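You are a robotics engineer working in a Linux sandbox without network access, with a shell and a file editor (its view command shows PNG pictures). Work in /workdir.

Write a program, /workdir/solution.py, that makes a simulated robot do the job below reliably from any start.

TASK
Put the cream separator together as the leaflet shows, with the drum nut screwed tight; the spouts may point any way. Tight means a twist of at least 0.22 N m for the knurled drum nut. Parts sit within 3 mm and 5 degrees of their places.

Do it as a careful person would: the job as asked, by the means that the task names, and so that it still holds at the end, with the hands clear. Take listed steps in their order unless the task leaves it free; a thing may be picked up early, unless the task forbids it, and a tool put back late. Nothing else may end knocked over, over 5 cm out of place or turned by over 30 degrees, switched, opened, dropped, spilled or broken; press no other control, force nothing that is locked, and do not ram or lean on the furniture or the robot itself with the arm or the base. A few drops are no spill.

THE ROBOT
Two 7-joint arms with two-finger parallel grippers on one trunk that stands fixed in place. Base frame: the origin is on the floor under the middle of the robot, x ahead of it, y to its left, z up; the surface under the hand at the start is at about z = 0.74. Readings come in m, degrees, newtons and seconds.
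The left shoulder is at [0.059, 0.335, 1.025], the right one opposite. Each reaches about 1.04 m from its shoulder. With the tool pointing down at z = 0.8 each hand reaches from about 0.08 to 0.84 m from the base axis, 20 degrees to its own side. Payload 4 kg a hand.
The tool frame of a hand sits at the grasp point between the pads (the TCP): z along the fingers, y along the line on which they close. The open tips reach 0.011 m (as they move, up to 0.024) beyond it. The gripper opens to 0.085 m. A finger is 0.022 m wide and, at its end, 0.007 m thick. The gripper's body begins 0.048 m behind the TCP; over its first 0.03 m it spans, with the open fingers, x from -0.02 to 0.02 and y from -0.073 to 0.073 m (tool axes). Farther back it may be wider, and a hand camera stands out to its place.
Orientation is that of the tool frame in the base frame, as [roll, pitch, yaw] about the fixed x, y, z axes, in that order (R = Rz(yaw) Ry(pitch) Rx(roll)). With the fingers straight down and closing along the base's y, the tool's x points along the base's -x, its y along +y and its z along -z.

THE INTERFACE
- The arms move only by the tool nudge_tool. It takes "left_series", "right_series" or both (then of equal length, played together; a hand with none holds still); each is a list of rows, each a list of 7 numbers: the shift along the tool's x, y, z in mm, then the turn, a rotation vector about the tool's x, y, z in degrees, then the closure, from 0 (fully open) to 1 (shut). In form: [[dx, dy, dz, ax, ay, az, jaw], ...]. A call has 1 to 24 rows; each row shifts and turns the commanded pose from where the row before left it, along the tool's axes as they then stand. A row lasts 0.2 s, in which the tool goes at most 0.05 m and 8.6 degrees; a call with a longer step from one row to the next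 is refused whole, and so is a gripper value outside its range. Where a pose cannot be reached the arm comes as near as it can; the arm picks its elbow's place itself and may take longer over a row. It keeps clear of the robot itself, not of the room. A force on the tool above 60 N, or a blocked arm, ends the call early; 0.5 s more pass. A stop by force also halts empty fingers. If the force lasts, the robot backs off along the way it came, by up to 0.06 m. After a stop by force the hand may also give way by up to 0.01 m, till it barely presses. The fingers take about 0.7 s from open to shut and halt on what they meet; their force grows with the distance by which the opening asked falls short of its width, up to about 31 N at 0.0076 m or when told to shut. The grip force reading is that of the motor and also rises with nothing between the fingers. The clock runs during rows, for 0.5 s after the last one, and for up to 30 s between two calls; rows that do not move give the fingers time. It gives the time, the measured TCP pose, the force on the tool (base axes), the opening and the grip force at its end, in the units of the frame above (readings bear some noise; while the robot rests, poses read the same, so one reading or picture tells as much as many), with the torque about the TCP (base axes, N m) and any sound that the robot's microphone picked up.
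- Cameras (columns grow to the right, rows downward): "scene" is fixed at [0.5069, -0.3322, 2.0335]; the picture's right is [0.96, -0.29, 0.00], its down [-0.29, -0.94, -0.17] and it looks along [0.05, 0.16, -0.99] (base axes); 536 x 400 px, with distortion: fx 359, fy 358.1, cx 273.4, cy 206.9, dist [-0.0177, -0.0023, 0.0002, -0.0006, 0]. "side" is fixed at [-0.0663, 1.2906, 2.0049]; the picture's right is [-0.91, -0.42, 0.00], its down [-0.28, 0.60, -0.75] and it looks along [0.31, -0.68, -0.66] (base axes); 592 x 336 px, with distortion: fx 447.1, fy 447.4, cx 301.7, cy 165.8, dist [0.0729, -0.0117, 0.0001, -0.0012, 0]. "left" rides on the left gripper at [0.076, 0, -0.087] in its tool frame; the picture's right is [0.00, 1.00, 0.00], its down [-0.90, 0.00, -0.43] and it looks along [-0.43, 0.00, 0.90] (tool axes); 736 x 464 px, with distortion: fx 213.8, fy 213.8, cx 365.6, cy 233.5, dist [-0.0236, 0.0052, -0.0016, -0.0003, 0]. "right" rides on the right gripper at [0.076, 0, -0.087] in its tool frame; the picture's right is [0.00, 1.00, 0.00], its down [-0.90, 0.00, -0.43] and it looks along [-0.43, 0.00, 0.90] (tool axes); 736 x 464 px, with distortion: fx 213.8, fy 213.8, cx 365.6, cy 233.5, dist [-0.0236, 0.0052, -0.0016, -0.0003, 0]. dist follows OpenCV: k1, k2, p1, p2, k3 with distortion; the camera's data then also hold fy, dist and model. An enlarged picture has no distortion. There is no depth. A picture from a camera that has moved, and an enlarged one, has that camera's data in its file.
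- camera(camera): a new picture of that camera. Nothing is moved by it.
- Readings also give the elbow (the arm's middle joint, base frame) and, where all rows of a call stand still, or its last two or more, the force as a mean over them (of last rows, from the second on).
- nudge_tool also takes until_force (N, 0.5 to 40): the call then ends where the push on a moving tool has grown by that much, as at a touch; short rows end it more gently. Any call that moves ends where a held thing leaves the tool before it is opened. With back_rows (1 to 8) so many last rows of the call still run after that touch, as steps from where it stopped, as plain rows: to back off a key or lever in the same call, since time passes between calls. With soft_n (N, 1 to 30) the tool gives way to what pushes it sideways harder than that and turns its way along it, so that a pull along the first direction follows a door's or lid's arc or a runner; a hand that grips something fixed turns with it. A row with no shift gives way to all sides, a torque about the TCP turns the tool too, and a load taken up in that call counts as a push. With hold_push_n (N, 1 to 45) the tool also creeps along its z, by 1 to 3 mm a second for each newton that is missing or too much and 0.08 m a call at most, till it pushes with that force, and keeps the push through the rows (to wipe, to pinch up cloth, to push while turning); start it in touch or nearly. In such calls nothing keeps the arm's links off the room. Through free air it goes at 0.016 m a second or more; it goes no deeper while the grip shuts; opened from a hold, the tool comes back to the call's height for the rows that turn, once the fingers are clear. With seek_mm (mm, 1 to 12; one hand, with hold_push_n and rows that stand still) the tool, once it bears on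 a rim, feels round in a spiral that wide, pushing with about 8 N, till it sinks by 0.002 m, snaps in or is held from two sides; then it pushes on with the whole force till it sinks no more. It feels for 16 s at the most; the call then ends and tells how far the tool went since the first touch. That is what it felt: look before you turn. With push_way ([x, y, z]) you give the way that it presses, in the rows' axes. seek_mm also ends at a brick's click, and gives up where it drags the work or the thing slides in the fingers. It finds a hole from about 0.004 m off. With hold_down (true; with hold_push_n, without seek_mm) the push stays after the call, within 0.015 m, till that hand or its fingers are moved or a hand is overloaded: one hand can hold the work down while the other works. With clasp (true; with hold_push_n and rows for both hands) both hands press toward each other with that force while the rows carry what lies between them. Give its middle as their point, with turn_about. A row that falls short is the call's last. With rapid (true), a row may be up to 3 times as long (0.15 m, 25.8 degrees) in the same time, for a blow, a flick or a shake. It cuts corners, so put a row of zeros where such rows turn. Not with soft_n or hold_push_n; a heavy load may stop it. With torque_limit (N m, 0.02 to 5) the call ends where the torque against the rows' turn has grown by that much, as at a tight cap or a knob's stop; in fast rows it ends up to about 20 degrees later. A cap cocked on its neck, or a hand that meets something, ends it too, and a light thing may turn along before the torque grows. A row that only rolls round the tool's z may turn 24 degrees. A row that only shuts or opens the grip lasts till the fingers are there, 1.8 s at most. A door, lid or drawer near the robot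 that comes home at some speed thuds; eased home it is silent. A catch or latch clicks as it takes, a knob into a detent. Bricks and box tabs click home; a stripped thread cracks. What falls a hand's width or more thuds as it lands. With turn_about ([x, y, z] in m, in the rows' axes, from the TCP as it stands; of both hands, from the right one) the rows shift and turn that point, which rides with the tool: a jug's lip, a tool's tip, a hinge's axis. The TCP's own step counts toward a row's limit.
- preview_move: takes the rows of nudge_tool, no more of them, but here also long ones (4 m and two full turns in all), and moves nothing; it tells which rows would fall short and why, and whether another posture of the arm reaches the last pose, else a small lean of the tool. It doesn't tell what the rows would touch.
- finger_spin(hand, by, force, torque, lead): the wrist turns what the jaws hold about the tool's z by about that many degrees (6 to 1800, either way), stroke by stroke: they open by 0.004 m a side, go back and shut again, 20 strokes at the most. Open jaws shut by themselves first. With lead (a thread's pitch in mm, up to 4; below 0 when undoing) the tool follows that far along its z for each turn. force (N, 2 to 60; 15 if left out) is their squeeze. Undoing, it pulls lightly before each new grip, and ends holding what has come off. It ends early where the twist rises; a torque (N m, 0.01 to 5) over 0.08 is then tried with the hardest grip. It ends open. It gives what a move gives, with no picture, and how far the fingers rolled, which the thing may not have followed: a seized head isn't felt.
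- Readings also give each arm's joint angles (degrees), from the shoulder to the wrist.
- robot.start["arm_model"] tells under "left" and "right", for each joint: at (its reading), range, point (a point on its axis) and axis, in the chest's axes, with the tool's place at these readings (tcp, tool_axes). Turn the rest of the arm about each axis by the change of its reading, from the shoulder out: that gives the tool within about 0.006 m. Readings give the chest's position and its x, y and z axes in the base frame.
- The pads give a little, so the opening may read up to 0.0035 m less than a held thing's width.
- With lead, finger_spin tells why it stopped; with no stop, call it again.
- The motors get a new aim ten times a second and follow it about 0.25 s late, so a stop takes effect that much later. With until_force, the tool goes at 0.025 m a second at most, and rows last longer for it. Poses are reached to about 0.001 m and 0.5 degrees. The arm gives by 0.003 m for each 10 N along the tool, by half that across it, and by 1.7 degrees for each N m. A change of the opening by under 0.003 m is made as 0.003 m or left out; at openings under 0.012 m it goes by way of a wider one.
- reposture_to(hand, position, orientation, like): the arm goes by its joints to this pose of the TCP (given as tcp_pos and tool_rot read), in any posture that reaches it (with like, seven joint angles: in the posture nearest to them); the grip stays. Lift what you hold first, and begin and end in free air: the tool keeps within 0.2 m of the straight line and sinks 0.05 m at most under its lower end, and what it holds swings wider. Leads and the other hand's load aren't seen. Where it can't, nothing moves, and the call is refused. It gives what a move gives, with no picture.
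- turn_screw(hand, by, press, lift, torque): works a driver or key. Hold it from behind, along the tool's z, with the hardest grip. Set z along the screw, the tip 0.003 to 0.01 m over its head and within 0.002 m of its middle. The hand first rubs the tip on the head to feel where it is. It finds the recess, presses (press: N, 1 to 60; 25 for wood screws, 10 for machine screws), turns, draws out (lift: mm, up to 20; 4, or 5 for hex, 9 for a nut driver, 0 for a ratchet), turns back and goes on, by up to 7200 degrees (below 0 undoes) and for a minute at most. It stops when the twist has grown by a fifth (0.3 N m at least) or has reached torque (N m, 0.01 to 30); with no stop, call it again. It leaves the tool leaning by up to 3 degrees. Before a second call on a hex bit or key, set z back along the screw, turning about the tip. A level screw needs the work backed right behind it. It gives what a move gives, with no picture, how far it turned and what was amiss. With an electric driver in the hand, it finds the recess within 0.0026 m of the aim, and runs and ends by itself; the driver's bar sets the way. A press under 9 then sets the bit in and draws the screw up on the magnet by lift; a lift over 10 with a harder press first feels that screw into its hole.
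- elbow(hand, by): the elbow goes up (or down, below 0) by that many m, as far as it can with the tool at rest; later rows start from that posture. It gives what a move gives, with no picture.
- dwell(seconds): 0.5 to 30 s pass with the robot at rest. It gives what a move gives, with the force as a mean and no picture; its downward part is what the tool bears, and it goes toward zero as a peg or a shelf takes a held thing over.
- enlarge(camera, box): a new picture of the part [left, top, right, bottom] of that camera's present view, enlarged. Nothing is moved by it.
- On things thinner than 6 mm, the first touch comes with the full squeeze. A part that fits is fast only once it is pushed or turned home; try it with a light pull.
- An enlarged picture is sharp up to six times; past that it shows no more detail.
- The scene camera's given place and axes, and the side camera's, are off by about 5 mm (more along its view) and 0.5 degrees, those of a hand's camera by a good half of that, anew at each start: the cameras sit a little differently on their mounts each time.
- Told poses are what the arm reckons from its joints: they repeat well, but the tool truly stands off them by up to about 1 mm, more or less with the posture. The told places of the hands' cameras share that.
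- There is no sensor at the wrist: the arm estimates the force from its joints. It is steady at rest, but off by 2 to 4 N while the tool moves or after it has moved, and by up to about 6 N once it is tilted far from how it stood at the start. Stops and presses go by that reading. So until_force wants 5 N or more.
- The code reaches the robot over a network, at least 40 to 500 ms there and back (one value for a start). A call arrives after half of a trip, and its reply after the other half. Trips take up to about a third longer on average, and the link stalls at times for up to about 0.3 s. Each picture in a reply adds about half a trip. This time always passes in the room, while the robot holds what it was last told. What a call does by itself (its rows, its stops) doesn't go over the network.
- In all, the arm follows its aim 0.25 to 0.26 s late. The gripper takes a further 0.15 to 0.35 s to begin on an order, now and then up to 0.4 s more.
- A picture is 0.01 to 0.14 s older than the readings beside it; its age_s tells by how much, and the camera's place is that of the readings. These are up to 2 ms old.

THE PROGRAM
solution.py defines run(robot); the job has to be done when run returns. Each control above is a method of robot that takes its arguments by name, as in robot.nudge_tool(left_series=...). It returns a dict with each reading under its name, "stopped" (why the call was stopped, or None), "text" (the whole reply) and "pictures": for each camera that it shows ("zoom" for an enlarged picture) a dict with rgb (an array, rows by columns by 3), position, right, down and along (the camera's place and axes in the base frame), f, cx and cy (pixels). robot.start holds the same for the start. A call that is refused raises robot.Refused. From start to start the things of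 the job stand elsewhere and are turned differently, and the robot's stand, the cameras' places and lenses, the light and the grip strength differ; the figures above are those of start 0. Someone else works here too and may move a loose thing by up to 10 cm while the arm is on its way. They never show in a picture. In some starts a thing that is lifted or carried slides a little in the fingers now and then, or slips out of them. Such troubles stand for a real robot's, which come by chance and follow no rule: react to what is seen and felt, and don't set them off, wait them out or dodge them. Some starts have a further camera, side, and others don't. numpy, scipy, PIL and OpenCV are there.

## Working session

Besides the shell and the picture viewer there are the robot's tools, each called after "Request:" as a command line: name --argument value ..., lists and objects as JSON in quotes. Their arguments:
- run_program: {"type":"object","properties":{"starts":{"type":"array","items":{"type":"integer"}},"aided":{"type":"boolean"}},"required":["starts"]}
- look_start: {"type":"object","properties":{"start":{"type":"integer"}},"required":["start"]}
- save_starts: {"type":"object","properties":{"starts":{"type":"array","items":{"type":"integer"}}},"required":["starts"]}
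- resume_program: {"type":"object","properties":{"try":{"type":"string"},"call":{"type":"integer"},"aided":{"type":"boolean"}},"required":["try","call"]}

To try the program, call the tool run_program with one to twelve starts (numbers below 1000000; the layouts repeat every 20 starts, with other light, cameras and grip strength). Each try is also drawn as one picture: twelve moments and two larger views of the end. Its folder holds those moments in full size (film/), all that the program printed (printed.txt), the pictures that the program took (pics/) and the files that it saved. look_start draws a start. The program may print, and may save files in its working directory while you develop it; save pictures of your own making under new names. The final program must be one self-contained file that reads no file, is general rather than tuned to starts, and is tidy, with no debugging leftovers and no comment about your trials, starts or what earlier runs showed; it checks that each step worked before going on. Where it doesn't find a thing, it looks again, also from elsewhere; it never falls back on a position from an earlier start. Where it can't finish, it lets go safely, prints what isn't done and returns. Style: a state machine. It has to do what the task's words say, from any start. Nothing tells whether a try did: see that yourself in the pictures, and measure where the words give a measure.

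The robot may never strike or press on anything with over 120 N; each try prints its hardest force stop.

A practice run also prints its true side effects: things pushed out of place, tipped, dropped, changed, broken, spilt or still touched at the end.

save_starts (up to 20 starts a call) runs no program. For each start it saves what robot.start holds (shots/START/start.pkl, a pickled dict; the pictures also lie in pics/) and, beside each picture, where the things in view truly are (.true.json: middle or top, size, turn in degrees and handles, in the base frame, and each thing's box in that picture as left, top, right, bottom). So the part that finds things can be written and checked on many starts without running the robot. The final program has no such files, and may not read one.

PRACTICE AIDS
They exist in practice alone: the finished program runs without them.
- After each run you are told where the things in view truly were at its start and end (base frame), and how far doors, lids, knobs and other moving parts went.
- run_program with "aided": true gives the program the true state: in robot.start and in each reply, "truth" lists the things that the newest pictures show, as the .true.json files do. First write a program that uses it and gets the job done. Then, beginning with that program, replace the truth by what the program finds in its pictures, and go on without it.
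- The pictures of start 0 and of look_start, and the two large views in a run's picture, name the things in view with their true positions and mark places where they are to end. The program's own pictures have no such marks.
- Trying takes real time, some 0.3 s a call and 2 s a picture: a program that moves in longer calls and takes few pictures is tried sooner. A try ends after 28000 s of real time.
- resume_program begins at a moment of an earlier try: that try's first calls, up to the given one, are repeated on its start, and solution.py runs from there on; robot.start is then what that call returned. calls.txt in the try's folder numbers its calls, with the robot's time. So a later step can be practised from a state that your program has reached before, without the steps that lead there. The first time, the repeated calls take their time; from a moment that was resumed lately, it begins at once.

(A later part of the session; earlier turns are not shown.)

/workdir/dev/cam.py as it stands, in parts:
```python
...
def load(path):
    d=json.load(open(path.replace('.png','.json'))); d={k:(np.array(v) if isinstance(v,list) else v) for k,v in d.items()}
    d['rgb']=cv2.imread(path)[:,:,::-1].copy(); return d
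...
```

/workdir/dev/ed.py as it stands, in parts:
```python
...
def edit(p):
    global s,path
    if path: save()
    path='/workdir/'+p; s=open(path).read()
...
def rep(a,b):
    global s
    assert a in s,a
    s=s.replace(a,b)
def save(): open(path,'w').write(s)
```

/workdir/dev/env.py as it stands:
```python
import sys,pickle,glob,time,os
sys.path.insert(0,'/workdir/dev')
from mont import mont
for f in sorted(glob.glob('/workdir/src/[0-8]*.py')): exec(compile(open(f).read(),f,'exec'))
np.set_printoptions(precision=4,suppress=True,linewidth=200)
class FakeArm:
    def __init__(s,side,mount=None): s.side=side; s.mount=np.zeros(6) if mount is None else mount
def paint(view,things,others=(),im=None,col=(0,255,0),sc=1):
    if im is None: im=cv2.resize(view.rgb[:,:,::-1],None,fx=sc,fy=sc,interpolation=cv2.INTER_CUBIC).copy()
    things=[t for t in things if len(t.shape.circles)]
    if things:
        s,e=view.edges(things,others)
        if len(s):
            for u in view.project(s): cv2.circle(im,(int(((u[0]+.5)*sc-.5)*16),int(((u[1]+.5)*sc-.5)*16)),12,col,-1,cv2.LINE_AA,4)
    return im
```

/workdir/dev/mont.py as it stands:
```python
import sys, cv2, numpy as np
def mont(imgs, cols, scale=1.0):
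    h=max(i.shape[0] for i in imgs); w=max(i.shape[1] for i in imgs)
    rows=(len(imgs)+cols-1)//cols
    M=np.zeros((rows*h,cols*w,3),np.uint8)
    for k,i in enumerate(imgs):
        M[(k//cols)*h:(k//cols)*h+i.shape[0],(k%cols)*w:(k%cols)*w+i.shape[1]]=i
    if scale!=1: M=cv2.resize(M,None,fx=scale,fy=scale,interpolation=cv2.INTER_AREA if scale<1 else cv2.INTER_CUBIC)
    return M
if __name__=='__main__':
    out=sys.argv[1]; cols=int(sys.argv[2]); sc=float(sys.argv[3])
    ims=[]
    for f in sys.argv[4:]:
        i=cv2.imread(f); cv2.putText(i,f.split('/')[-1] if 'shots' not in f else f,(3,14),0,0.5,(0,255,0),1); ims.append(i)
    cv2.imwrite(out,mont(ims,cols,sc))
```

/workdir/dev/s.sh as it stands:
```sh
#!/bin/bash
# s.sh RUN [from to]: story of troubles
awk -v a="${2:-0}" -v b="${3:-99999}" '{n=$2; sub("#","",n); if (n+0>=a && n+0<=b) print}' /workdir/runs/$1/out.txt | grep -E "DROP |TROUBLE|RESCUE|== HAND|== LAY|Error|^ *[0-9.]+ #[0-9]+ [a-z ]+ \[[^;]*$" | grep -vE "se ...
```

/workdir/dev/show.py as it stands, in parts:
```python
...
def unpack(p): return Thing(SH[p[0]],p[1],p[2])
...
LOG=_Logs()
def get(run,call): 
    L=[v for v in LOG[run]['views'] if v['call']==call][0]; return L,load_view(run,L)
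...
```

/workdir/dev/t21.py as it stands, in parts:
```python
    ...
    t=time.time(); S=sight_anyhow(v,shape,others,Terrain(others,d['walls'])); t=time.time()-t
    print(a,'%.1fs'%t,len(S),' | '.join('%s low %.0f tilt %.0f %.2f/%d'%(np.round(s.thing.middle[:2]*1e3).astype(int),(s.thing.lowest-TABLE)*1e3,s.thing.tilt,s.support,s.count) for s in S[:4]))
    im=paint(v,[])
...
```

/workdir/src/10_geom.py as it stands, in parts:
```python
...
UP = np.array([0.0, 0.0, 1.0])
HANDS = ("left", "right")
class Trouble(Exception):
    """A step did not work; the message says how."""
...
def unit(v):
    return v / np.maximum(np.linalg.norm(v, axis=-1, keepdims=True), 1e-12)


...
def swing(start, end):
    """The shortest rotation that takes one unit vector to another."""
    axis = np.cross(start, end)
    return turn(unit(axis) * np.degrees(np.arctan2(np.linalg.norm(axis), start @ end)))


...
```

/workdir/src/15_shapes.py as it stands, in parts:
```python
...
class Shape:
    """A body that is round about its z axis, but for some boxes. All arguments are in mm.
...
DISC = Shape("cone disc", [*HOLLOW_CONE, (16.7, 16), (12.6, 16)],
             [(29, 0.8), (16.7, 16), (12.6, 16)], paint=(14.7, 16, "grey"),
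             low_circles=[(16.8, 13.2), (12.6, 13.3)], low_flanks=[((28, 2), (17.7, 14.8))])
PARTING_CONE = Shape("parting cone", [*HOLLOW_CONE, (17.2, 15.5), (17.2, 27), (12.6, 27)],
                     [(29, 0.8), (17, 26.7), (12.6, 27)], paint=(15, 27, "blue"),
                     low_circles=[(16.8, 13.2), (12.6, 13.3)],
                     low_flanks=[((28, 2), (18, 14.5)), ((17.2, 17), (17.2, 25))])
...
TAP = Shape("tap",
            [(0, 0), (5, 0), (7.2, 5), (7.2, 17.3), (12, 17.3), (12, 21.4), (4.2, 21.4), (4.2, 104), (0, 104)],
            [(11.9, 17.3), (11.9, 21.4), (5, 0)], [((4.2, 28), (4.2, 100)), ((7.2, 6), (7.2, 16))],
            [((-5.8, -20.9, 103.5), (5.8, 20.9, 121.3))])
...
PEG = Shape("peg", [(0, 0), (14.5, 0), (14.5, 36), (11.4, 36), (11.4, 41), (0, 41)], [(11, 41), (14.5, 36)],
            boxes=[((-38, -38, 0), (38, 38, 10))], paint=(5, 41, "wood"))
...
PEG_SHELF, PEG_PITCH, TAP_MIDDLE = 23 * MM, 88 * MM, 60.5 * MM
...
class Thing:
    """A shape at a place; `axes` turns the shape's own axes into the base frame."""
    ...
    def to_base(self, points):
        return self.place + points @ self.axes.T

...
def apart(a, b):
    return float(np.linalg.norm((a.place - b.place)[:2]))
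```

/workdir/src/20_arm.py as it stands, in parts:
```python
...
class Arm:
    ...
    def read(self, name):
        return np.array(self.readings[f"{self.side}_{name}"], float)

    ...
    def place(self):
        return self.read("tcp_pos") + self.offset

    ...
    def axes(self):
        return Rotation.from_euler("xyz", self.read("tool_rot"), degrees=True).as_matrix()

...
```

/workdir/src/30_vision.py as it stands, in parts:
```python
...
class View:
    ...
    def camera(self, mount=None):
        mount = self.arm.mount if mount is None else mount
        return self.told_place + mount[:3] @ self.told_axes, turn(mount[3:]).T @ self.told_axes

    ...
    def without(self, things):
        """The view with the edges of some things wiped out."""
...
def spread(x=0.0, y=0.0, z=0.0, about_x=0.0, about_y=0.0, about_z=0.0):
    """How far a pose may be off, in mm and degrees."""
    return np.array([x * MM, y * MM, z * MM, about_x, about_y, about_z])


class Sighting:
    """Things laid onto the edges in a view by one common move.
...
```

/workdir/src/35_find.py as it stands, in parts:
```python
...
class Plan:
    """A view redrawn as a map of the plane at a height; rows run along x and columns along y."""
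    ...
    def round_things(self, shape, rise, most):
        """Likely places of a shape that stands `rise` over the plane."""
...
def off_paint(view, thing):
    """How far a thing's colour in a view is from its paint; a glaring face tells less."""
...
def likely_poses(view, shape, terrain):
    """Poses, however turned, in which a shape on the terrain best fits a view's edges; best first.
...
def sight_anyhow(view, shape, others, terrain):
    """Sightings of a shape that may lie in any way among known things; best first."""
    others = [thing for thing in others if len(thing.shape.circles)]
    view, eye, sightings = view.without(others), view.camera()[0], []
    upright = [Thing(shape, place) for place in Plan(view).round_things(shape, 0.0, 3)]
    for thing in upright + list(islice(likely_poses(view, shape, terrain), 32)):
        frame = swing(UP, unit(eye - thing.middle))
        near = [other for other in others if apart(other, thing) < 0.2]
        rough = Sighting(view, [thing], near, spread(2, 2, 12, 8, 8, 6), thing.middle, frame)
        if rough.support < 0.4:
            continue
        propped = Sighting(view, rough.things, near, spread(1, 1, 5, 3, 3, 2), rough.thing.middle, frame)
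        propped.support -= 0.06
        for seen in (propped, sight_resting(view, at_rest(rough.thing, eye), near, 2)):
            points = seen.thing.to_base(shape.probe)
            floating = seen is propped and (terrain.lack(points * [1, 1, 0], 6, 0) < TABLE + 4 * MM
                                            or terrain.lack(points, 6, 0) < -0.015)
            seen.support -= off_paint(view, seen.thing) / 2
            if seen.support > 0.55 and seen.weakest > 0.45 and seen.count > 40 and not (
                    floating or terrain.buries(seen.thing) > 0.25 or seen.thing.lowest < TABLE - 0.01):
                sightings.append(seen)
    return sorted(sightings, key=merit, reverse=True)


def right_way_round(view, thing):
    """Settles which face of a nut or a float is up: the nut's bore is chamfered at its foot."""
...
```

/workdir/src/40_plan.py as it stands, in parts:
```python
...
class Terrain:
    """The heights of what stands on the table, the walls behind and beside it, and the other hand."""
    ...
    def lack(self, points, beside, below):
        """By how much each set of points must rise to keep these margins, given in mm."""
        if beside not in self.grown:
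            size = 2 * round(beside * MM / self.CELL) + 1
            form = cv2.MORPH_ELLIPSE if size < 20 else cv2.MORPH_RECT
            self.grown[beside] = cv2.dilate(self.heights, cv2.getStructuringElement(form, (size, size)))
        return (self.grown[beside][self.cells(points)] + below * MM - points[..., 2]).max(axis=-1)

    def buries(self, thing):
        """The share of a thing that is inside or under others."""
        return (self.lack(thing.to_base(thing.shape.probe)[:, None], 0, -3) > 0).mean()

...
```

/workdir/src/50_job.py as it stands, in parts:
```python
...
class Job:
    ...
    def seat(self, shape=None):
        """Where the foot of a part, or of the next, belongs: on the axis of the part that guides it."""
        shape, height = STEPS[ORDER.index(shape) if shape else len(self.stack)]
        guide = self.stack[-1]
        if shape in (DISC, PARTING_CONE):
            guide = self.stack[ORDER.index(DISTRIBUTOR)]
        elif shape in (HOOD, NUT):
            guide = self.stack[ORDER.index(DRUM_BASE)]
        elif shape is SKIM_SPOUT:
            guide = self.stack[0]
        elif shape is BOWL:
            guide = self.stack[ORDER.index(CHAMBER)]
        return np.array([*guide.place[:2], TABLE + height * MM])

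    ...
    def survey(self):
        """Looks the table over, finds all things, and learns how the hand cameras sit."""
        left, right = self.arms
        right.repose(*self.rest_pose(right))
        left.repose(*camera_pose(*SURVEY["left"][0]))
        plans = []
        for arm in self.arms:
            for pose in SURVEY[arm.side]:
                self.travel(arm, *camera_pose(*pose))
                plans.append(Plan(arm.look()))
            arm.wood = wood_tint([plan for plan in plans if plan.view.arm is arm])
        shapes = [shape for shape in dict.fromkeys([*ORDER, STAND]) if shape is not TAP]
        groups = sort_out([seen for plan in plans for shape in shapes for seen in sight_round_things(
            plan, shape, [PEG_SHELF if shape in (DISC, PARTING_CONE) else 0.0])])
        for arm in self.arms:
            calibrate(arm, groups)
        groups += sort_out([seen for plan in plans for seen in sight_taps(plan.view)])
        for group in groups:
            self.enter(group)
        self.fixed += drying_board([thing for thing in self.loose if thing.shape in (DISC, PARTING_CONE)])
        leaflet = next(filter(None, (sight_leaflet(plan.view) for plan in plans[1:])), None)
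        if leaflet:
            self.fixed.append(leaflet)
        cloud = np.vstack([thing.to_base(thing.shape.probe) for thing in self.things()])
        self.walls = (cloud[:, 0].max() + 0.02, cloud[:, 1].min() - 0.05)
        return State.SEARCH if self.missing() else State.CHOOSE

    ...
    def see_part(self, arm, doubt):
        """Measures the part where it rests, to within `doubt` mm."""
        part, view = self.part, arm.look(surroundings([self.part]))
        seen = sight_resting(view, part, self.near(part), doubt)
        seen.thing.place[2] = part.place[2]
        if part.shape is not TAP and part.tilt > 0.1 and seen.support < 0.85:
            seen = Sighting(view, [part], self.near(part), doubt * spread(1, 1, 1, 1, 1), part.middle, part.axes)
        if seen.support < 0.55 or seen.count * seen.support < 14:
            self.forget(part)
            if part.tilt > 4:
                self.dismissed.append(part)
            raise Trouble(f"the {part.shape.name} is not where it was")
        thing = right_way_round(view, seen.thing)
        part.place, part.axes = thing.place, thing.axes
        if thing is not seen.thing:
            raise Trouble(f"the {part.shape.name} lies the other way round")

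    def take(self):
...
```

```bash
cd /workdir && cat src/10_geom.py src/15_shapes.py
```

```text
"""Puts the cream separator together as its leaflet shows.

The hand cameras find every part by fitting its known circular edges. Each part is taken
with the hand, heading and lean that reach both it and the separator, is measured again in
the fingers, is lowered by touch, and is checked on its seat before the next one follows.
Lengths are in metres unless a table says millimetres; angles are in degrees.
"""
from contextlib import suppress
from copy import copy
from enum import Enum, auto
from functools import lru_cache
from itertools import islice, product

import cv2
import numpy as np
from scipy.spatial import KDTree
from scipy.spatial.transform import Rotation

MM = 0.001
TABLE = 0.74
UP = np.array([0.0, 0.0, 1.0])
HANDS = ("left", "right")


class Trouble(Exception):
    """A step did not work; the message says how."""


# ---------------------------------------------------------------- rotations

def turn(vector):
    """Rotation matrix of a rotation vector given in degrees."""
    return Rotation.from_rotvec(np.radians(vector)).as_matrix()


def turn_vector(matrix):
    return np.degrees(Rotation.from_matrix(matrix).as_rotvec())


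def unit(v):
    return v / np.maximum(np.linalg.norm(v, axis=-1, keepdims=True), 1e-12)


def level(heading):
    """Horizontal unit vector(s) that point to a heading."""
    a = np.radians(heading)
    return np.stack([np.cos(a), np.sin(a), np.zeros_like(a)], axis=-1)


def heading_of(v):
    return np.degrees(np.arctan2(v[..., 1], v[..., 0]))


def wrap(angle):
    return (angle + 180.0) % 360.0 - 180.0


def attitude(heading, lean):
    """Tool axes with the camera side to `heading` and the fingers leaning that way."""
    heading, lean = np.broadcast_arrays(np.asarray(heading, float), np.radians(lean))
    out, lean = level(heading), lean[..., None]
    x = out * np.cos(lean) + UP * np.sin(lean)
    z = out * np.sin(lean) - UP * np.cos(lean)
    return np.stack([x, np.cross(z, x), z], axis=-1)


def tool_heading(axes):
    return heading_of(axes[..., 1]) + 90.0


def swing(start, end):
    """The shortest rotation that takes one unit vector to another."""
    axis = np.cross(start, end)
    return turn(unit(axis) * np.degrees(np.arctan2(np.linalg.norm(axis), start @ end)))


def signed_angle(a, b, axis):
    return np.degrees(np.arctan2((np.cross(a, b) * axis).sum(-1), (a * b).sum(-1)))


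# ---------------------------------------------------------------- the parts' shapes

def box_points(low, high, spacing):
    """Points on the faces of a box."""
    counts = np.ceil(np.subtract(high, low) / spacing).astype(int) + 1
    index = np.indices(counts).reshape(3, -1).T
    index = index[((index == 0) | (index == counts - 1)).any(axis=1)]
    return low + index / np.maximum(counts - 1, 1) * np.subtract(high, low)


def box_silhouette(box, camera):
    """The edges of a box between a face that a camera sees and one that it doesn't."""
    facing = np.array([camera < box[0], camera > box[1]])
    for along in range(3):
        a, b = (along + 1) % 3, (along + 2) % 3
        for side_a, side_b in np.ndindex(2, 2):
            if facing[side_a, a] != facing[side_b, b]:
                line = box * 0.85 + box[::-1] * 0.15
                line[:, a], line[:, b] = box[side_a, a], box[side_b, b]
                yield line


def ring(radius, height, count):
    around = level((np.arange(count) + 0.5) * 360.0 / count)
    return radius * around + height * UP, np.cross(UP, around)


class Shape:
    """A body that is round about its z axis, but for some boxes. All arguments are in mm.

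    outline: (radius, height) corners of its section; circles: its sharp round edges;
    flanks: smooth sides whose silhouettes show; boxes: (low, high) corners, whose silhouettes
    count if the body has no paint; paint: (radius, height, colour) of a face seen from above;
    low_circles and low_flanks count only for a camera that looks from the side or from below.
    """
    CELL = 0.5 * MM

    def __init__(self, name, outline=(), circles=(), flanks=(), boxes=(), paint=None,
                 low_circles=(), low_flanks=()):
        self.name, self.paint = name, paint
        self.outline = np.reshape(outline, (-1, 2)) * MM
        self.circles = np.reshape(circles, (-1, 2)) * MM
        self.flanks = np.reshape(flanks, (-1, 2, 2)) * MM
        self.all_circles = np.reshape([*circles, *low_circles], (-1, 2)) * MM
        self.all_flanks = np.reshape([*flanks, *low_flanks], (-1, 2, 2)) * MM
        self.boxes = np.reshape(boxes, (-1, 2, 3)) * MM
        self.radius, self.height = self.outline.max(axis=0, initial=0.0)
        self.section = np.zeros((int(self.height / self.CELL) + 3,
                                 int(self.radius / self.CELL) + 3), np.uint8)
        if len(outline):
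            cv2.fillPoly(self.section, [np.int32(np.round(self.outline / self.CELL)) + [0, 1]], 1)
            self.section = cv2.erode(self.section, np.ones((3, 3), np.uint8))
        self.cloud = self.surface(1.8 * MM)
        self.probe = self.surface(7 * MM)
        self.size = np.linalg.norm(self.probe, axis=1).max()

    def surface(self, spacing):
        points = [box_points(low, high, spacing) for low, high in self.boxes]
        for a, b in zip(self.outline, np.roll(self.outline, -1, axis=0)):
            for r, z in np.linspace(a, b, int(np.linalg.norm(b - a) / spacing) + 1, endpoint=False):
                points.append(ring(r, z, int(2 * np.pi * r / spacing) + 1)[0])
        return np.vstack(points)

    def resting_tilts(self):
        """The tilts at which the body can rest on a flat top: on a side of its hull under its middle."""
        hull = cv2.convexHull(np.float32([*self.outline, (0, 0), (0, self.height)]))[:, 0]
        sides = np.roll(hull, -1, axis=0) - hull
        share = (([0, self.height / 2] - hull) * sides).sum(axis=1) / (sides ** 2).sum(axis=1)
        stable = (abs(share - 0.5) < 0.55) & ((2 * hull + sides)[:, 0] > 0)
        return np.round(abs(heading_of(sides[stable])), 1)

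    def holds(self, points):
        """Which points lie inside the body."""
        rows, columns = self.section.shape
        row = np.clip(points[..., 2] / self.CELL + 1.5, 0, rows - 1).astype(int)
        radius = np.hypot(points[..., 0], points[..., 1])
        inside = self.section[row, np.minimum(radius / self.CELL + 0.5, columns - 1).astype(int)] > 0
        for low, high in self.boxes:
            inside |= ((points > low + self.CELL) & (points < high - self.CELL)).all(axis=-1)
        return inside

    def edges(self, camera):
        """Points on the edges that a camera may see, and the edges' directions there."""
        above = unit(camera)[2] > 0.5
        circles, flanks = (self.circles, self.flanks) if above else (self.all_circles, self.all_flanks)
        pieces = [ring(r, z, int(np.clip(1.5 * r / MM + 12, 20, 80))) for r, z in circles]
        lines = [] if self.paint else [l for box in self.boxes for l in box_silhouette(box, camera)]
        for (r0, z0), (r1, z1) in flanks:
            cosine = (r0 + (r1 - r0) * (camera[2] - z0) / (z1 - z0)) / (np.hypot(*camera[:2]) + MM)
            if abs(cosine) < 0.9:
                apart = np.degrees(np.arccos(cosine)) * np.array([-1, 1])
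                for out in level(heading_of(camera) + apart):
                    lines.append((r0 * out + z0 * UP, r1 * out + z1 * UP))
        for a, b in lines:
            count = int(np.linalg.norm(b - a) / (3 * MM)) + 2
            pieces.append((np.linspace(a, b, count), np.tile(unit(b - a), (count, 1))))
        return np.vstack([p for p, _ in pieces]), np.vstack([d for _, d in pieces])


def spout(name, inside, circles, nozzle, paint):
    outline = [(54.5, 6), (54.5, 0), (58.5, 0), (58.5, 6), (64, 6), (64, 32), (61, 32), (60, 31), *inside]
    return Shape(name, outline, [(64, 32), (60, 31), *circles], paint=paint,
                 boxes=[((63, -13, 4), (64 + nozzle, 13, 24))], low_circles=[(64, 6), (54.5, 0.5)])


MOTOR = Shape("motor base",
              [(0, 0), (86, 0), (86, 14), (66, 80), (66, 112), (62, 112), (60, 110), (60, 86),
               (20, 86), (20, 90), (6, 90), (6, 98), (0, 98)],
              [(66, 112), (60, 110), (20, 90)], paint=(40, 86, "red"))
DRUM_BASE = Shape("drum base", [(0, 0), (40, 0), (40, 12), (8, 12), (8, 90), (6, 93), (0, 93)],
                  [(40, 12), (6, 93)], [((8, 20), (8, 76))], paint=(26, 12, "grey"),
                  low_circles=[(40, 0.7)])
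DISTRIBUTOR = Shape("distributor",
                    [(10.5, 0), (28, 0), (28, 1), (16, 16), (12, 16), (12, 55), (10.3, 57), (8.5, 57),
                     (8.5, 2)],
                    [(28, 1), (16, 16), (8.5, 57)], [((12, 20), (12, 52))], paint=(22, 8, "brass"),
                    low_circles=[(10.5, 0), (8.5, 2)], low_flanks=[((27, 2.3), (17, 14.8))])
HOLLOW_CONE = [(12.6, 13.3), (15.2, 13.3), (25.9, 0), (29, 0), (29, 0.8)]
DISC = Shape("cone disc", [*HOLLOW_CONE, (16.7, 16), (12.6, 16)],
             [(29, 0.8), (16.7, 16), (12.6, 16)], paint=(14.7, 16, "grey"),
             low_circles=[(16.8, 13.2), (12.6, 13.3)], low_flanks=[((28, 2), (17.7, 14.8))])
PARTING_CONE = Shape("parting cone", [*HOLLOW_CONE, (17.2, 15.5), (17.2, 27), (12.6, 27)],
                     [(29, 0.8), (17, 26.7), (12.6, 27)], paint=(15, 27, "blue"),
                     low_circles=[(16.8, 13.2), (12.6, 13.3)],
                     low_flanks=[((28, 2), (18, 14.5)), ((17.2, 17), (17.2, 25))])
HOOD = Shape("drum hood",
             [(34.5, 0), (37.5, 0), (37.5, 38), (20.5, 58), (21.6, 59), (21.6, 66), (20.4, 68),
              (8.6, 68), (8.6, 55), (18, 55), (34.5, 36)],
             [(21.6, 67.5), (8.6, 68)], [((37.5, 4), (37.5, 34))], paint=(15, 68, "grey"),
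             low_circles=[(37.5, 0), (34.5, 0), (37.5, 38)], low_flanks=[((36, 39.8), (22, 56.2))])
NUT = Shape("drum nut", [(10, 0), (17, 0), (17, 16), (8.4, 16), (8.4, 1.7)],
            [(16.7, 16), (8.4, 16)], paint=(12.5, 16, "brass"),
            low_circles=[(16.7, 0), (10, 0), (8.4, 1.7)], low_flanks=[((16.8, 2), (16.8, 14))])
SKIM_SPOUT = spout("skim spout", [(60, 9), (44, 9), (44, 28.4), (40.8, 28.4), (40.8, 6)],
                   [(44, 28.4), (40.8, 28.4)], 61, (62.3, 32, "grey"))
CREAM_SPOUT = spout("cream spout", [(60, 10), (48.5, 10), (31, 28.6), (27.7, 28.4), (45, 6)],
                    [(27.7, 28.4)], 46, (40, 20, "yellow"))
CHAMBER = Shape("float chamber",
                [(54.5, 0), (58.5, 0), (58.5, 6), (64, 6), (64, 68), (61, 68), (60, 67), (60, 35.4),
                 (30.7, 35.4), (30.7, 40), (27, 39), (27, 35.4), (4.8, 35.4), (4.8, 31.5), (54.5, 31.5)],
                [(64, 68), (60, 67), (30.7, 40), (4.8, 35.4)], paint=(16, 35.4, "grey"),
                low_circles=[(64, 6), (54.5, 0.5), (4.8, 31.5)], low_flanks=[((64, 9), (64, 65))])
FLOAT = Shape("float", [(0, 0), (24, 0), (26, 2), (26, 18), (24, 20), (0, 20)],
              [(26, 18), (26, 2)], paint=(14, 20, "orange"), low_flanks=[((26, 4), (26, 16))])
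BOWL = Shape("bowl",
             [(7.5, 0), (58.5, 0), (58.5, 6), (64, 6), (64, 15), (100, 62), (100, 102), (96, 102),
              (96, 62), (58, 12), (12, 12), (12, 25), (7.5, 25)],
             [(100, 102), (96, 102), (7.5, 25)], paint=(98, 102, "grey"))
TAP = Shape("tap",
            [(0, 0), (5, 0), (7.2, 5), (7.2, 17.3), (12, 17.3), (12, 21.4), (4.2, 21.4), (4.2, 104), (0, 104)],
            [(11.9, 17.3), (11.9, 21.4), (5, 0)], [((4.2, 28), (4.2, 100)), ((7.2, 6), (7.2, 16))],
            [((-5.8, -20.9, 103.5), (5.8, 20.9, 121.3))])
STAND = Shape("stand", [(0, 0), (30, 0), (30, 6), (15.5, 6), (15.5, 26), (8.5, 26), (8.5, 6), (0, 6)],
              [(30, 6), (15.5, 26), (8.5, 26)], paint=(23, 6, "wood"))
PEG = Shape("peg", [(0, 0), (14.5, 0), (14.5, 36), (11.4, 36), (11.4, 41), (0, 41)], [(11, 41), (14.5, 36)],
            boxes=[((-38, -38, 0), (38, 38, 10))], paint=(5, 41, "wood"))
LEAFLET = Shape("leaflet", boxes=[((-4, -214, 0), (2, 214, 330))])
NOZZLES = {shape: Shape("nozzle", boxes=shape.boxes / MM) for shape in (SKIM_SPOUT, CREAM_SPOUT)}
PEG_SHELF, PEG_PITCH, TAP_MIDDLE = 23 * MM, 88 * MM, 60.5 * MM

# The leaflet's steps: each part, and the height in mm over the table at which its foot ends.
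STEPS = [(MOTOR, 0), (DRUM_BASE, 90), (DISTRIBUTOR, 101.5), *[(DISC, 104 + 3.85 * k) for k in range(8)],
         (PARTING_CONE, 134.8), (HOOD, 101.3), (NUT, 169.1), (SKIM_SPOUT, 106), (CREAM_SPOUT, 131.8),
         (CHAMBER, 158), (FLOAT, 194), (BOWL, 220), (TAP, 227.7)]
ORDER = [shape for shape, _ in STEPS]


class Thing:
    """A shape at a place; `axes` turns the shape's own axes into the base frame."""

    def __init__(self, shape, place, axes=None):
        self.shape, self.place = shape, np.array(place, float)
        self.axes = np.eye(3) if axes is None else axes

    def to_base(self, points):
        return self.place + points @ self.axes.T

    def to_own(self, points):
        return (points - self.place) @ self.axes

    def carried(self, place, axes):
        """The thing in the base frame, if it is given in a frame that stands at this pose."""
        return Thing(self.shape, place + axes @ self.place, axes @ self.axes)

    def seen_from(self, place, axes):
        return Thing(self.shape, (self.place - place) @ axes, axes.T @ self.axes)

    def turned(self, rotation):
        """The thing after a rotation about its middle."""
        return Thing(self.shape, self.middle + rotation @ (self.place - self.middle), rotation @ self.axes)

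    def flipped(self):
        return self.turned(turn(180 * self.axes[:, 0]))

    @property
    def middle(self):
        return self.to_base(self.shape.height / 2 * UP)

    @property
    def lowest(self):
        return self.to_base(self.shape.cloud)[:, 2].min()

    @property
    def tilt(self):
        return float(np.degrees(np.arccos(np.clip(self.axes[2, 2], -1, 1))))


def apart(a, b):
    return float(np.linalg.norm((a.place - b.place)[:2]))
```

```bash
cd /workdir && cat dev/show2.py; cat dev/show.py; bash dev/s.sh 042_start85 | tail -60; SC=0.6 python3 dev/show2.py 042_85:476r 042_85:553r 042_85:661r 042_85:665r 042_85:667r 042_85:670r
```

```text
"""show2.py RUN:call[r] ... : pictures of several runs, scaled"""
exec(open('/workdir/dev/show.py').read())
ims=[]; sc=float(os.environ.get('SC',0.75)); cols=int(os.environ.get('COLS',3))
for a in sys.argv[1:]:
    run,c=a.split(':'); run=glob.glob('/workdir/runs/'+run.replace('_','_start'))[0]; raw=c.endswith('r'); L,v=get(run,int(c.rstrip('r'))); im=paint(v,[])
    if not raw:
        for k,s in enumerate(L['seen']): paint(v,[unpack(p) for p in s['after']],[unpack(p) for p in s['others']],im,[(0,255,0),(0,0,255),(255,0,255),(0,255,255)][k%4])
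    im=cv2.resize(im,(int(736*sc),int(464*sc)),interpolation=cv2.INTER_AREA); cv2.putText(im,a,(5,20),0,0.6,(0,0,255),2); ims.append(im)
while len(ims)>cols and len(ims)%cols: ims.append(ims[0]*0)
cv2.imwrite('/workdir/dev/o.png',np.vstack([np.hstack(ims[i:i+cols]) for i in range(0,len(ims),cols)]))
"""show.py RUN call [call...] : pictures with the fitted edges"""
exec(open('/workdir/dev/env.py').read())
SH={s.name:s for s in [*ORDER,STAND,PEG,LEAFLET]}
SH["rack"]=PEG
def unpack(p): return Thing(SH[p[0]],p[1],p[2])
def load_view(run,L):
    fs=sorted(glob.glob(f'{run}/pics/*_zoom.png'),key=lambda f:int(os.path.basename(f).split('_')[0])) 
    first=min(v['call'] for v in LOG[run]['views']); 
    idx=[v['call'] for v in LOG[run]['views']].index(L['call'])
    f=fs[idx+len(fs)-len(LOG[run]['views'])]
    rgb=cv2.imread(f)[:,:,::-1].copy(); p,a,fo,c=L['told']
    pic=dict(rgb=rgb,position=p,right=a[0],down=a[1],along=a[2],f=fo,cx=c[0],cy=c[1])
    tp,ta,w=L['tool']; pads,front,_=hand_boxes(w)
    return View(pic,FakeArm(L['side'],L['mount']),[tp+box_points(lo-MM,hi+MM,1.0)@ta.T for lo,hi in (*pads,*front)])
class _Logs(dict):
    def __missing__(s,run): s[run]=pickle.load(open(run+'/log.pkl','rb')); return s[run]
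LOG=_Logs()
def get(run,call): 
    L=[v for v in LOG[run]['views'] if v['call']==call][0]; return L,load_view(run,L)
if __file__.endswith('show.py'):
    run=sys.argv[1]; ims=[]
    for c in sys.argv[2:]:
        raw=c.endswith('r'); L,v=get(run,int(c.rstrip('r'))); im=paint(v,[])
        if not raw:
            for k,s in enumerate(L['seen']):
                paint(v,[unpack(p) for p in s['after']],[unpack(p) for p in s['others']],im,[(0,255,0),(0,0,255),(255,0,255),(0,255,255)][k%4])
        cv2.putText(im,c,(5,20),0,0.7,(0,0,255),2); ims.append(im)
    while len(ims)>1 and len(ims)%2: ims.append(ims[0]*0)
    out=np.vstack([np.hstack(ims[i:i+2]) for i in range(0,len(ims),2)])
    cv2.imwrite('/workdir/dev/o.png',out)
#256 == TAKE 10 cone disc at [346 -76 740] tilt 0 right cost 2 lean -0 take 35 w9 h15 RESCUE
#267 == LAY 10 right cost 1 spot [475 228 763. ] 
#280 DROP disc [590. 40. 740.]
#287 tap [516 226 753] t93
#287 == TAKE 10 cone disc at [589 38 740] tilt 0 right cost 2 lean 0 take 70 w9 h15 RESCUE
#299 == LAY 10 right cost 1 spot [475 228 763. ] 
#312 DROP disc [620. -50. 740.]
#319 cone disc [618 -49 740]
#319 == TAKE 10 cone disc at [618 -49 740] tilt 0 right cost 2 lean -0 take -10 w9 h15 RESCUE
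#330 == LAY 10 right cost 1 spot [475 228 763. ] 
#344 DROP disc [650. -110. 740.]
#351 cone disc [647 -111 740]
#351 == TAKE 10 cone disc at [647 -111 740] tilt 0 right cost 2 lean 0 take 60 w9 h15 RESCUE
#362 == LAY 10 right cost 1 spot [475 228 763. ] 
#376 DROP disc [710. -440. 740.]
#383 cone disc [678 -395 740]
#383 == TAKE 10 cone disc at [678 -394 740] tilt 0 right cost 2 lean 0 take -45 w9 h15 RESCUE
#394 == LAY 10 right cost 1 spot [475 228 763. ] 
#409 DROP disc [380. 340. 740.]
#418 cone disc [380 339 741]
#418 == TAKE 10 cone disc at [380 339 740 ] tilt 0 left cost 2 lean 0 take -5 w9 h15 RESCUE
#428 == LAY 10 left cost 1 spot [463 141 763. ] 
#444 DROP disc [410. -170. 740.]
#451 cone disc [408 -170 740]
#451 == TAKE 10 cone disc at [407 -169 740] tilt 0 right cost 2 lean -0 take 15 w9 h15 RESCUE
#456 TROUBLE 2 the fingers met something on their way to the cone disc
#458 == TAKE 10 cone disc at [408 -170 740] tilt 0 right cost 2 lean -0 take 35 w9 h15 RESCUE
#469 == LAY 10 right cost 1 spot [475 228 763. ] 
#476 TROUBLE 4 the cone disc is not where it was
#484 cone disc [474 228 766] t12
#495 DROP disc [650. -50. 740.]
#502 cone disc [648 -46 740]
#502 == TAKE 10 cone disc at [647 -46 740] tilt 0 right cost 2 lean -0 take 60 w9 h15 RESCUE
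#513 == LAY 10 right cost 1 spot [475 228 763. ] 
#527 DROP disc [710. -440. 740.]
#534 cone disc [710 -439 740]
#534 == TAKE 10 cone disc at [709 -438 740] tilt 0 right cost 2 lean -0 take -10 w9 h15 RESCUE
#544 == LAY 10 right cost 1 spot [475 228 763. ] 
#553 TROUBLE 3 the cone disc is not where it was
#606 TROUBLE 6 the cone disc is not to be found
#624 cone disc [473 228 765] t20
#635 DROP disc [470. -230. 740.]
#642 cone disc [469 -227 740]
#642 == TAKE 10 cone disc at [469 -226 740] tilt 0 right cost 2 lean 0 take 30 w9 h15 RESCUE
#653 == LAY 10 right cost 1 spot [475 228 763. ] 
#661 TROUBLE 3 the cone disc is not where it was
#713 TROUBLE 6 the cone disc is not to be found
#765 TROUBLE 9 the cone disc is not to be found
#823 TROUBLE 12 the cone disc is not to be found
```

View /workdir/dev/o.png

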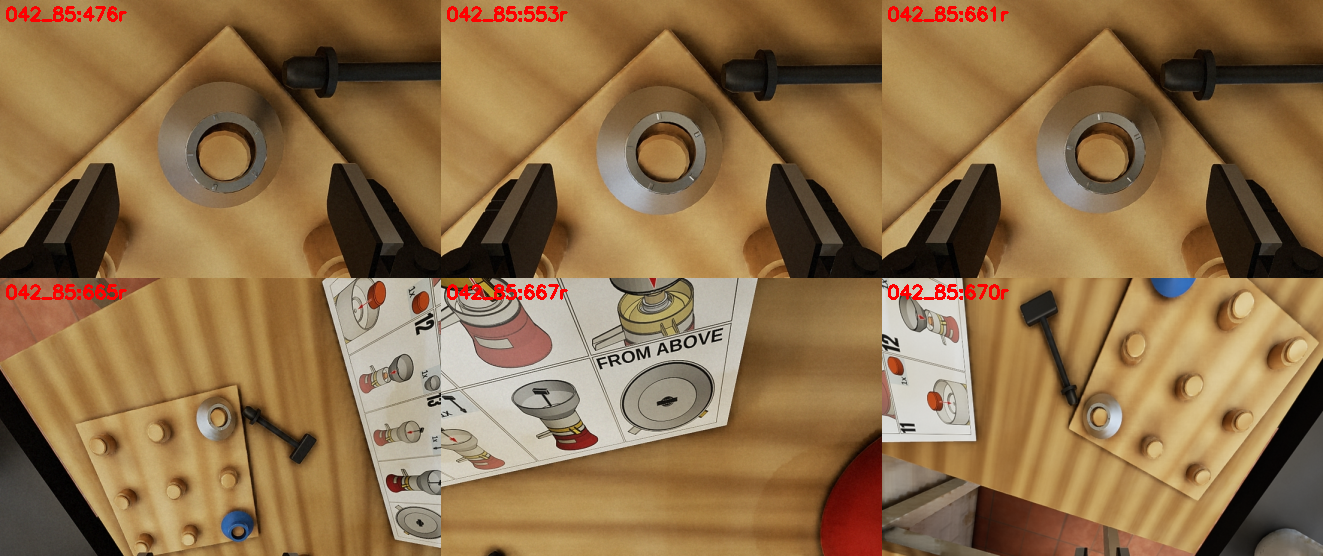

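```bash
cd /workdir && cat dev/env.py | head -40; cat > dev/t40.py <<'E'
exec(open('/workdir/dev/show.py').read())
run='/workdir/runs/042_start85'
for c in (665,670,672):
    L,v=get(run,c)
    d=[s for n,s in LOG[run]['snaps'] if s['calls']<=c][-1]; v.arm.wood=d['arms'][HANDS.index(L['side'])][1]
    others=[unpack(p) for k in ('stack','loose','fixed') for p in d[k]]
    terrain=Terrain(others,d['walls']); others=[t for t in others if len(t.shape.circles)]
    v2=v.without(others); eye=v.camera()[0]; shape=DISC
    peg=min((t for t in others if t.shape is PEG),key=lambda t:np.linalg.norm(t.place[:2]-[0.475,0.228]))
    for vv,name in ((v2,'without'),(v,'raw')):
        thing=Thing(DISC,peg.place+PEG_SHELF*UP); frame=swing(UP,unit(eye-thing.middle)); near=[o for o in others if apart(o,thing)<0.2]
        rough=Sighting(vv,[thing],near,spread(2,2,12,8,8,6),thing.middle,frame)
        pr=Sighting(vv,rough.things,near,spread(1,1,5,3,3,2),rough.thing.middle,frame)
        pts=pr.thing.to_base(shape.probe)
        print(c,name,'rough %.2f'%rough.support,'propped %.2f/%d weakest %.2f'%(pr.support,pr.count,pr.weakest),np.round(pr.thing.middle*1e3),'tilt %.0f'%pr.thing.tilt,'buries %.2f'%terrain.buries(pr.thing),'paint %.2f'%off_paint(vv,pr.thing), 'lack',terrain.lack(pts,6,0))
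for c in (476,553,661):
    L,v=get(run,c); s=L['seen'][0]; part=unpack(s['before'][0]) if 'before' in s else None
    print(c,s.keys(),s['support'])
    near=[unpack(p) for p in s['others']]
    for dt in (spread(4,4,4,4,4),spread(3,3,3,8,8),spread(2,2,3,8,8)):
        seen=Sighting(v,[part],near,dt,part.middle,part.axes); print('  ',np.round(seen.thing.middle*1e3,1),'tilt %.1f %.2f/%d'%(seen.thing.tilt,seen.support,seen.count))
E
python3 dev/t40.py
```

```text
import sys,pickle,glob,time,os
sys.path.insert(0,'/workdir/dev')
from mont import mont
for f in sorted(glob.glob('/workdir/src/[0-8]*.py')): exec(compile(open(f).read(),f,'exec'))
np.set_printoptions(precision=4,suppress=True,linewidth=200)
class FakeArm:
    def __init__(s,side,mount=None): s.side=side; s.mount=np.zeros(6) if mount is None else mount
def paint(view,things,others=(),im=None,col=(0,255,0),sc=1):
    if im is None: im=cv2.resize(view.rgb[:,:,::-1],None,fx=sc,fy=sc,interpolation=cv2.INTER_CUBIC).copy()
    things=[t for t in things if len(t.shape.circles)]
    if things:
        s,e=view.edges(things,others)
        if len(s):
            for u in view.project(s): cv2.circle(im,(int(((u[0]+.5)*sc-.5)*16),int(((u[1]+.5)*sc-.5)*16)),12,col,-1,cv2.LINE_AA,4)
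    return im
665 without rough 0.51 propped 0.50/61 weakest 0.43 [476. 228. 782.] tilt 7 buries 0.00 paint 0.00 lack 0.00037938310752816395
665 raw rough 0.89 propped 0.90/110 weakest 0.86 [476. 228. 773.] tilt 18 buries 0.00 paint 0.00 lack 0.013676479101656036
670 without rough 0.53 propped 0.53/65 weakest 0.49 [477. 228. 783.] tilt 6 buries 0.00 paint 0.00 lack -0.0010655674941461024
670 raw rough 0.91 propped 0.91/111 weakest 0.84 [477. 227. 773.] tilt 18 buries 0.01 paint 0.00 lack 0.013458903665699906
672 without rough 0.50 propped 0.51/62 weakest 0.45 [479. 231. 784.] tilt 10 buries 0.00 paint 0.00 lack -0.004279555620387732
672 raw rough 0.90 propped 0.90/110 weakest 0.83 [477. 228. 773.] tilt 18 buries 0.00 paint 0.00 lack 0.01357814096201937
476 dict_keys(['state', 'before', 'after', 'others', 'support', 'doubt', 'pivot', 'frame']) 0.35398230088495575
   [476.6 227.6 773.4] tilt 10.0 0.54/66
   [476.1 227.4 773. ] tilt 12.6 0.89/108
   [476.1 227.4 773. ] tilt 12.6 0.89/108
553 dict_keys(['state', 'before', 'after', 'others', 'support', 'doubt', 'pivot', 'frame']) 0.4107142857142857
   [477.8 228.2 772.8] tilt 7.8 0.49/60
   [476.3 227.4 772.9] tilt 20.0 0.90/110
   [476.3 227.4 772.9] tilt 20.0 0.90/110
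661 dict_keys(['state', 'before', 'after', 'others', 'support', 'doubt', 'pivot', 'frame']) 0.4107142857142857
   [475.9 227.7 772.9] tilt 18.1 0.90/110
   [475.9 227.7 772.9] tilt 18.1 0.91/111
   [475.9 227.7 772.9] tilt 18.1 0.91/111
```

```bash
cd /workdir && cat dev/ed.py && cat > /tmp/e.py <<'E'
exec(open('/workdir/dev/ed.py').read())
edit('src/15_shapes.py')
rep('''LEAFLET = Shape(''','''LEAFLET = Shape(''')
rep('''NOZZLES = {shape''','''CONES = (DISC, PARTING_CONE)
NOZZLES = {shape''')
save()
edit('src/35_find.py')
rep('''    view, eye, sightings = view.without(others), view.camera()[0], []
    upright = [Thing(shape, place) for place in Plan(view).round_things(shape, 0.0, 3)]
    for thing in upright + list(islice(likely_poses(view, shape, terrain), 32)):
''','''    pegs = [thing for thing in others if thing.shape is PEG and shape in CONES]
    view, eye, sightings = view.without([thing for thing in others if thing not in pegs]), view.camera()[0], []
    places = Plan(view).round_things(shape, 0.0, 3) + [peg.place + PEG_SHELF * UP for peg in pegs]
    for thing in [*(Thing(shape, place) for place in places), *islice(likely_poses(view, shape, terrain), 32)]:
''')
save()
edit('src/50_job.py')
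rep('''[PEG_SHELF if shape in (DISC, PARTING_CONE) else 0.0]''','''[PEG_SHELF if shape in CONES else 0.0]''')
rep('''if thing.shape in (DISC, PARTING_CONE)])''','''if thing.shape in CONES])''')
rep('''        if shape in (DISC, PARTING_CONE):''','''        if shape in CONES:''')
rep('''        if part.shape is not TAP and part.tilt > 0.1 and seen.support < 0.85:
            seen = Sighting(view, [part], self.near(part), doubt * spread(1, 1, 1, 1, 1), part.middle, part.axes)
''','''        if part.shape is not TAP and seen.support < (0.85 if part.tilt > 0.1 else 0.6):
            askew = Sighting(view, [part], self.near(part), doubt * spread(0.8, 0.8, 0.8, 2, 2), part.middle, part.axes)
            seen = askew if askew.support > seen.support + 0.15 * (part.tilt <= 0.1) else seen
''')
rep('''        thing = right_way_round(view, seen.thing)
        part.place, part.axes = thing.place, thing.axes
        if thing is not seen.thing:
            raise Trouble(f"the {part.shape.name} lies the other way round")
''','''        thing, axis = right_way_round(view, seen.thing), part.axes[:, 2]
        part.place, part.axes = thing.place, thing.axes
        if part.shape is not TAP and part.axes[:, 2] @ axis < np.cos(np.radians(9)):
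            raise Trouble(f"the {part.shape.name} lies otherwise than it seemed to")
''')
save()
E
python3 /tmp/e.py; python3 - <<'E'
import pickle
L=pickle.load(open('/workdir/runs/042_start85/log.pkl','rb'))
print(' '.join('042_85:%d:DISC'%v['call'] for v in L['views'] if 662<v['call']<715))
E
```

```text
s=path=None
def edit(p):
    global s,path
    if path: save()
    path='/workdir/'+p; s=open(path).read()
def sub(a,b,new):
    global s
    i=s.index(a); j=s.index(b,i) if b else len(s); s=s[:i]+new+s[j:]
def rep(a,b):
    global s
    assert a in s,a
    s=s.replace(a,b)
def save(): open(path,'w').write(s)
042_85:665:DISC 042_85:667:DISC 042_85:670:DISC 042_85:672:DISC 042_85:674:DISC 042_85:677:DISC 042_85:679:DISC 042_85:681:DISC 042_85:684:DISC 042_85:686:DISC 042_85:688:DISC 042_85:691:DISC 042_85:694:DISC 042_85:696:DISC 042_85:699:DISC 042_85:701:DISC 042_85:703:DISC 042_85:706:DISC 042_85:708:DISC 042_85:710:DISC 042_85:713:DISC
```

```bash
cd /workdir && SC=0.4 COLS=5 python3 dev/t21.py 042_85:665:DISC 042_85:667:DISC 042_85:670:DISC 042_85:672:DISC 042_85:674:DISC 042_85:677:DISC 042_85:679:DISC 042_85:681:DISC 042_85:684:DISC 042_85:686:DISC 042_85:688:DISC 042_85:691:DISC 042_85:694:DISC 042_85:696:DISC 042_85:699:DISC 042_85:701:DISC 042_85:703:DISC 042_85:706:DISC 042_85:708:DISC 042_85:710:DISC
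```

```text
042_85:665:DISC 3.7s 7 [476 228] low 16 tilt 18 0.84/110 | [476 228] low 16 tilt 18 0.83/109 | [476 228] low 16 tilt 18 0.83/109 | [477 227] low 29 tilt 157 0.71/73
042_85:667:DISC 3.3s 0 
042_85:670:DISC 3.6s 6 [477 227] low 16 tilt 18 0.85/111 | [477 228] low 28 tilt 163 0.74/81 | [477 226] low 23 tilt 158 0.76/69 | [477 228] low 22 tilt 10 0.70/93
042_85:672:DISC 3.0s 5 [477 228] low 16 tilt 18 0.84/110 | [478 229] low 22 tilt 150 0.71/80 | [478 229] low 22 tilt 149 0.71/73 | [478 229] low 22 tilt 149 0.72/67
042_85:674:DISC 3.9s 1 [476 229] low 14 tilt 18 0.90/67
042_85:677:DISC 2.8s 1 [478 229] low 15 tilt 17 0.87/57
042_85:679:DISC 3.0s 0 
042_85:681:DISC 5.3s 1 [859 197] low 75 tilt 106 0.56/48
042_85:684:DISC 4.4s 0 
042_85:686:DISC 3.7s 0 
042_85:688:DISC 2.9s 0 
042_85:691:DISC 4.9s 0 
042_85:694:DISC 5.0s 0 
042_85:696:DISC 4.4s 0 
042_85:699:DISC 4.2s 0 
042_85:701:DISC 3.9s 0 
042_85:703:DISC 3.2s 0 
042_85:706:DISC 3.7s 0 
042_85:708:DISC 3.3s 0 
042_85:710:DISC 3.1s 0 
```

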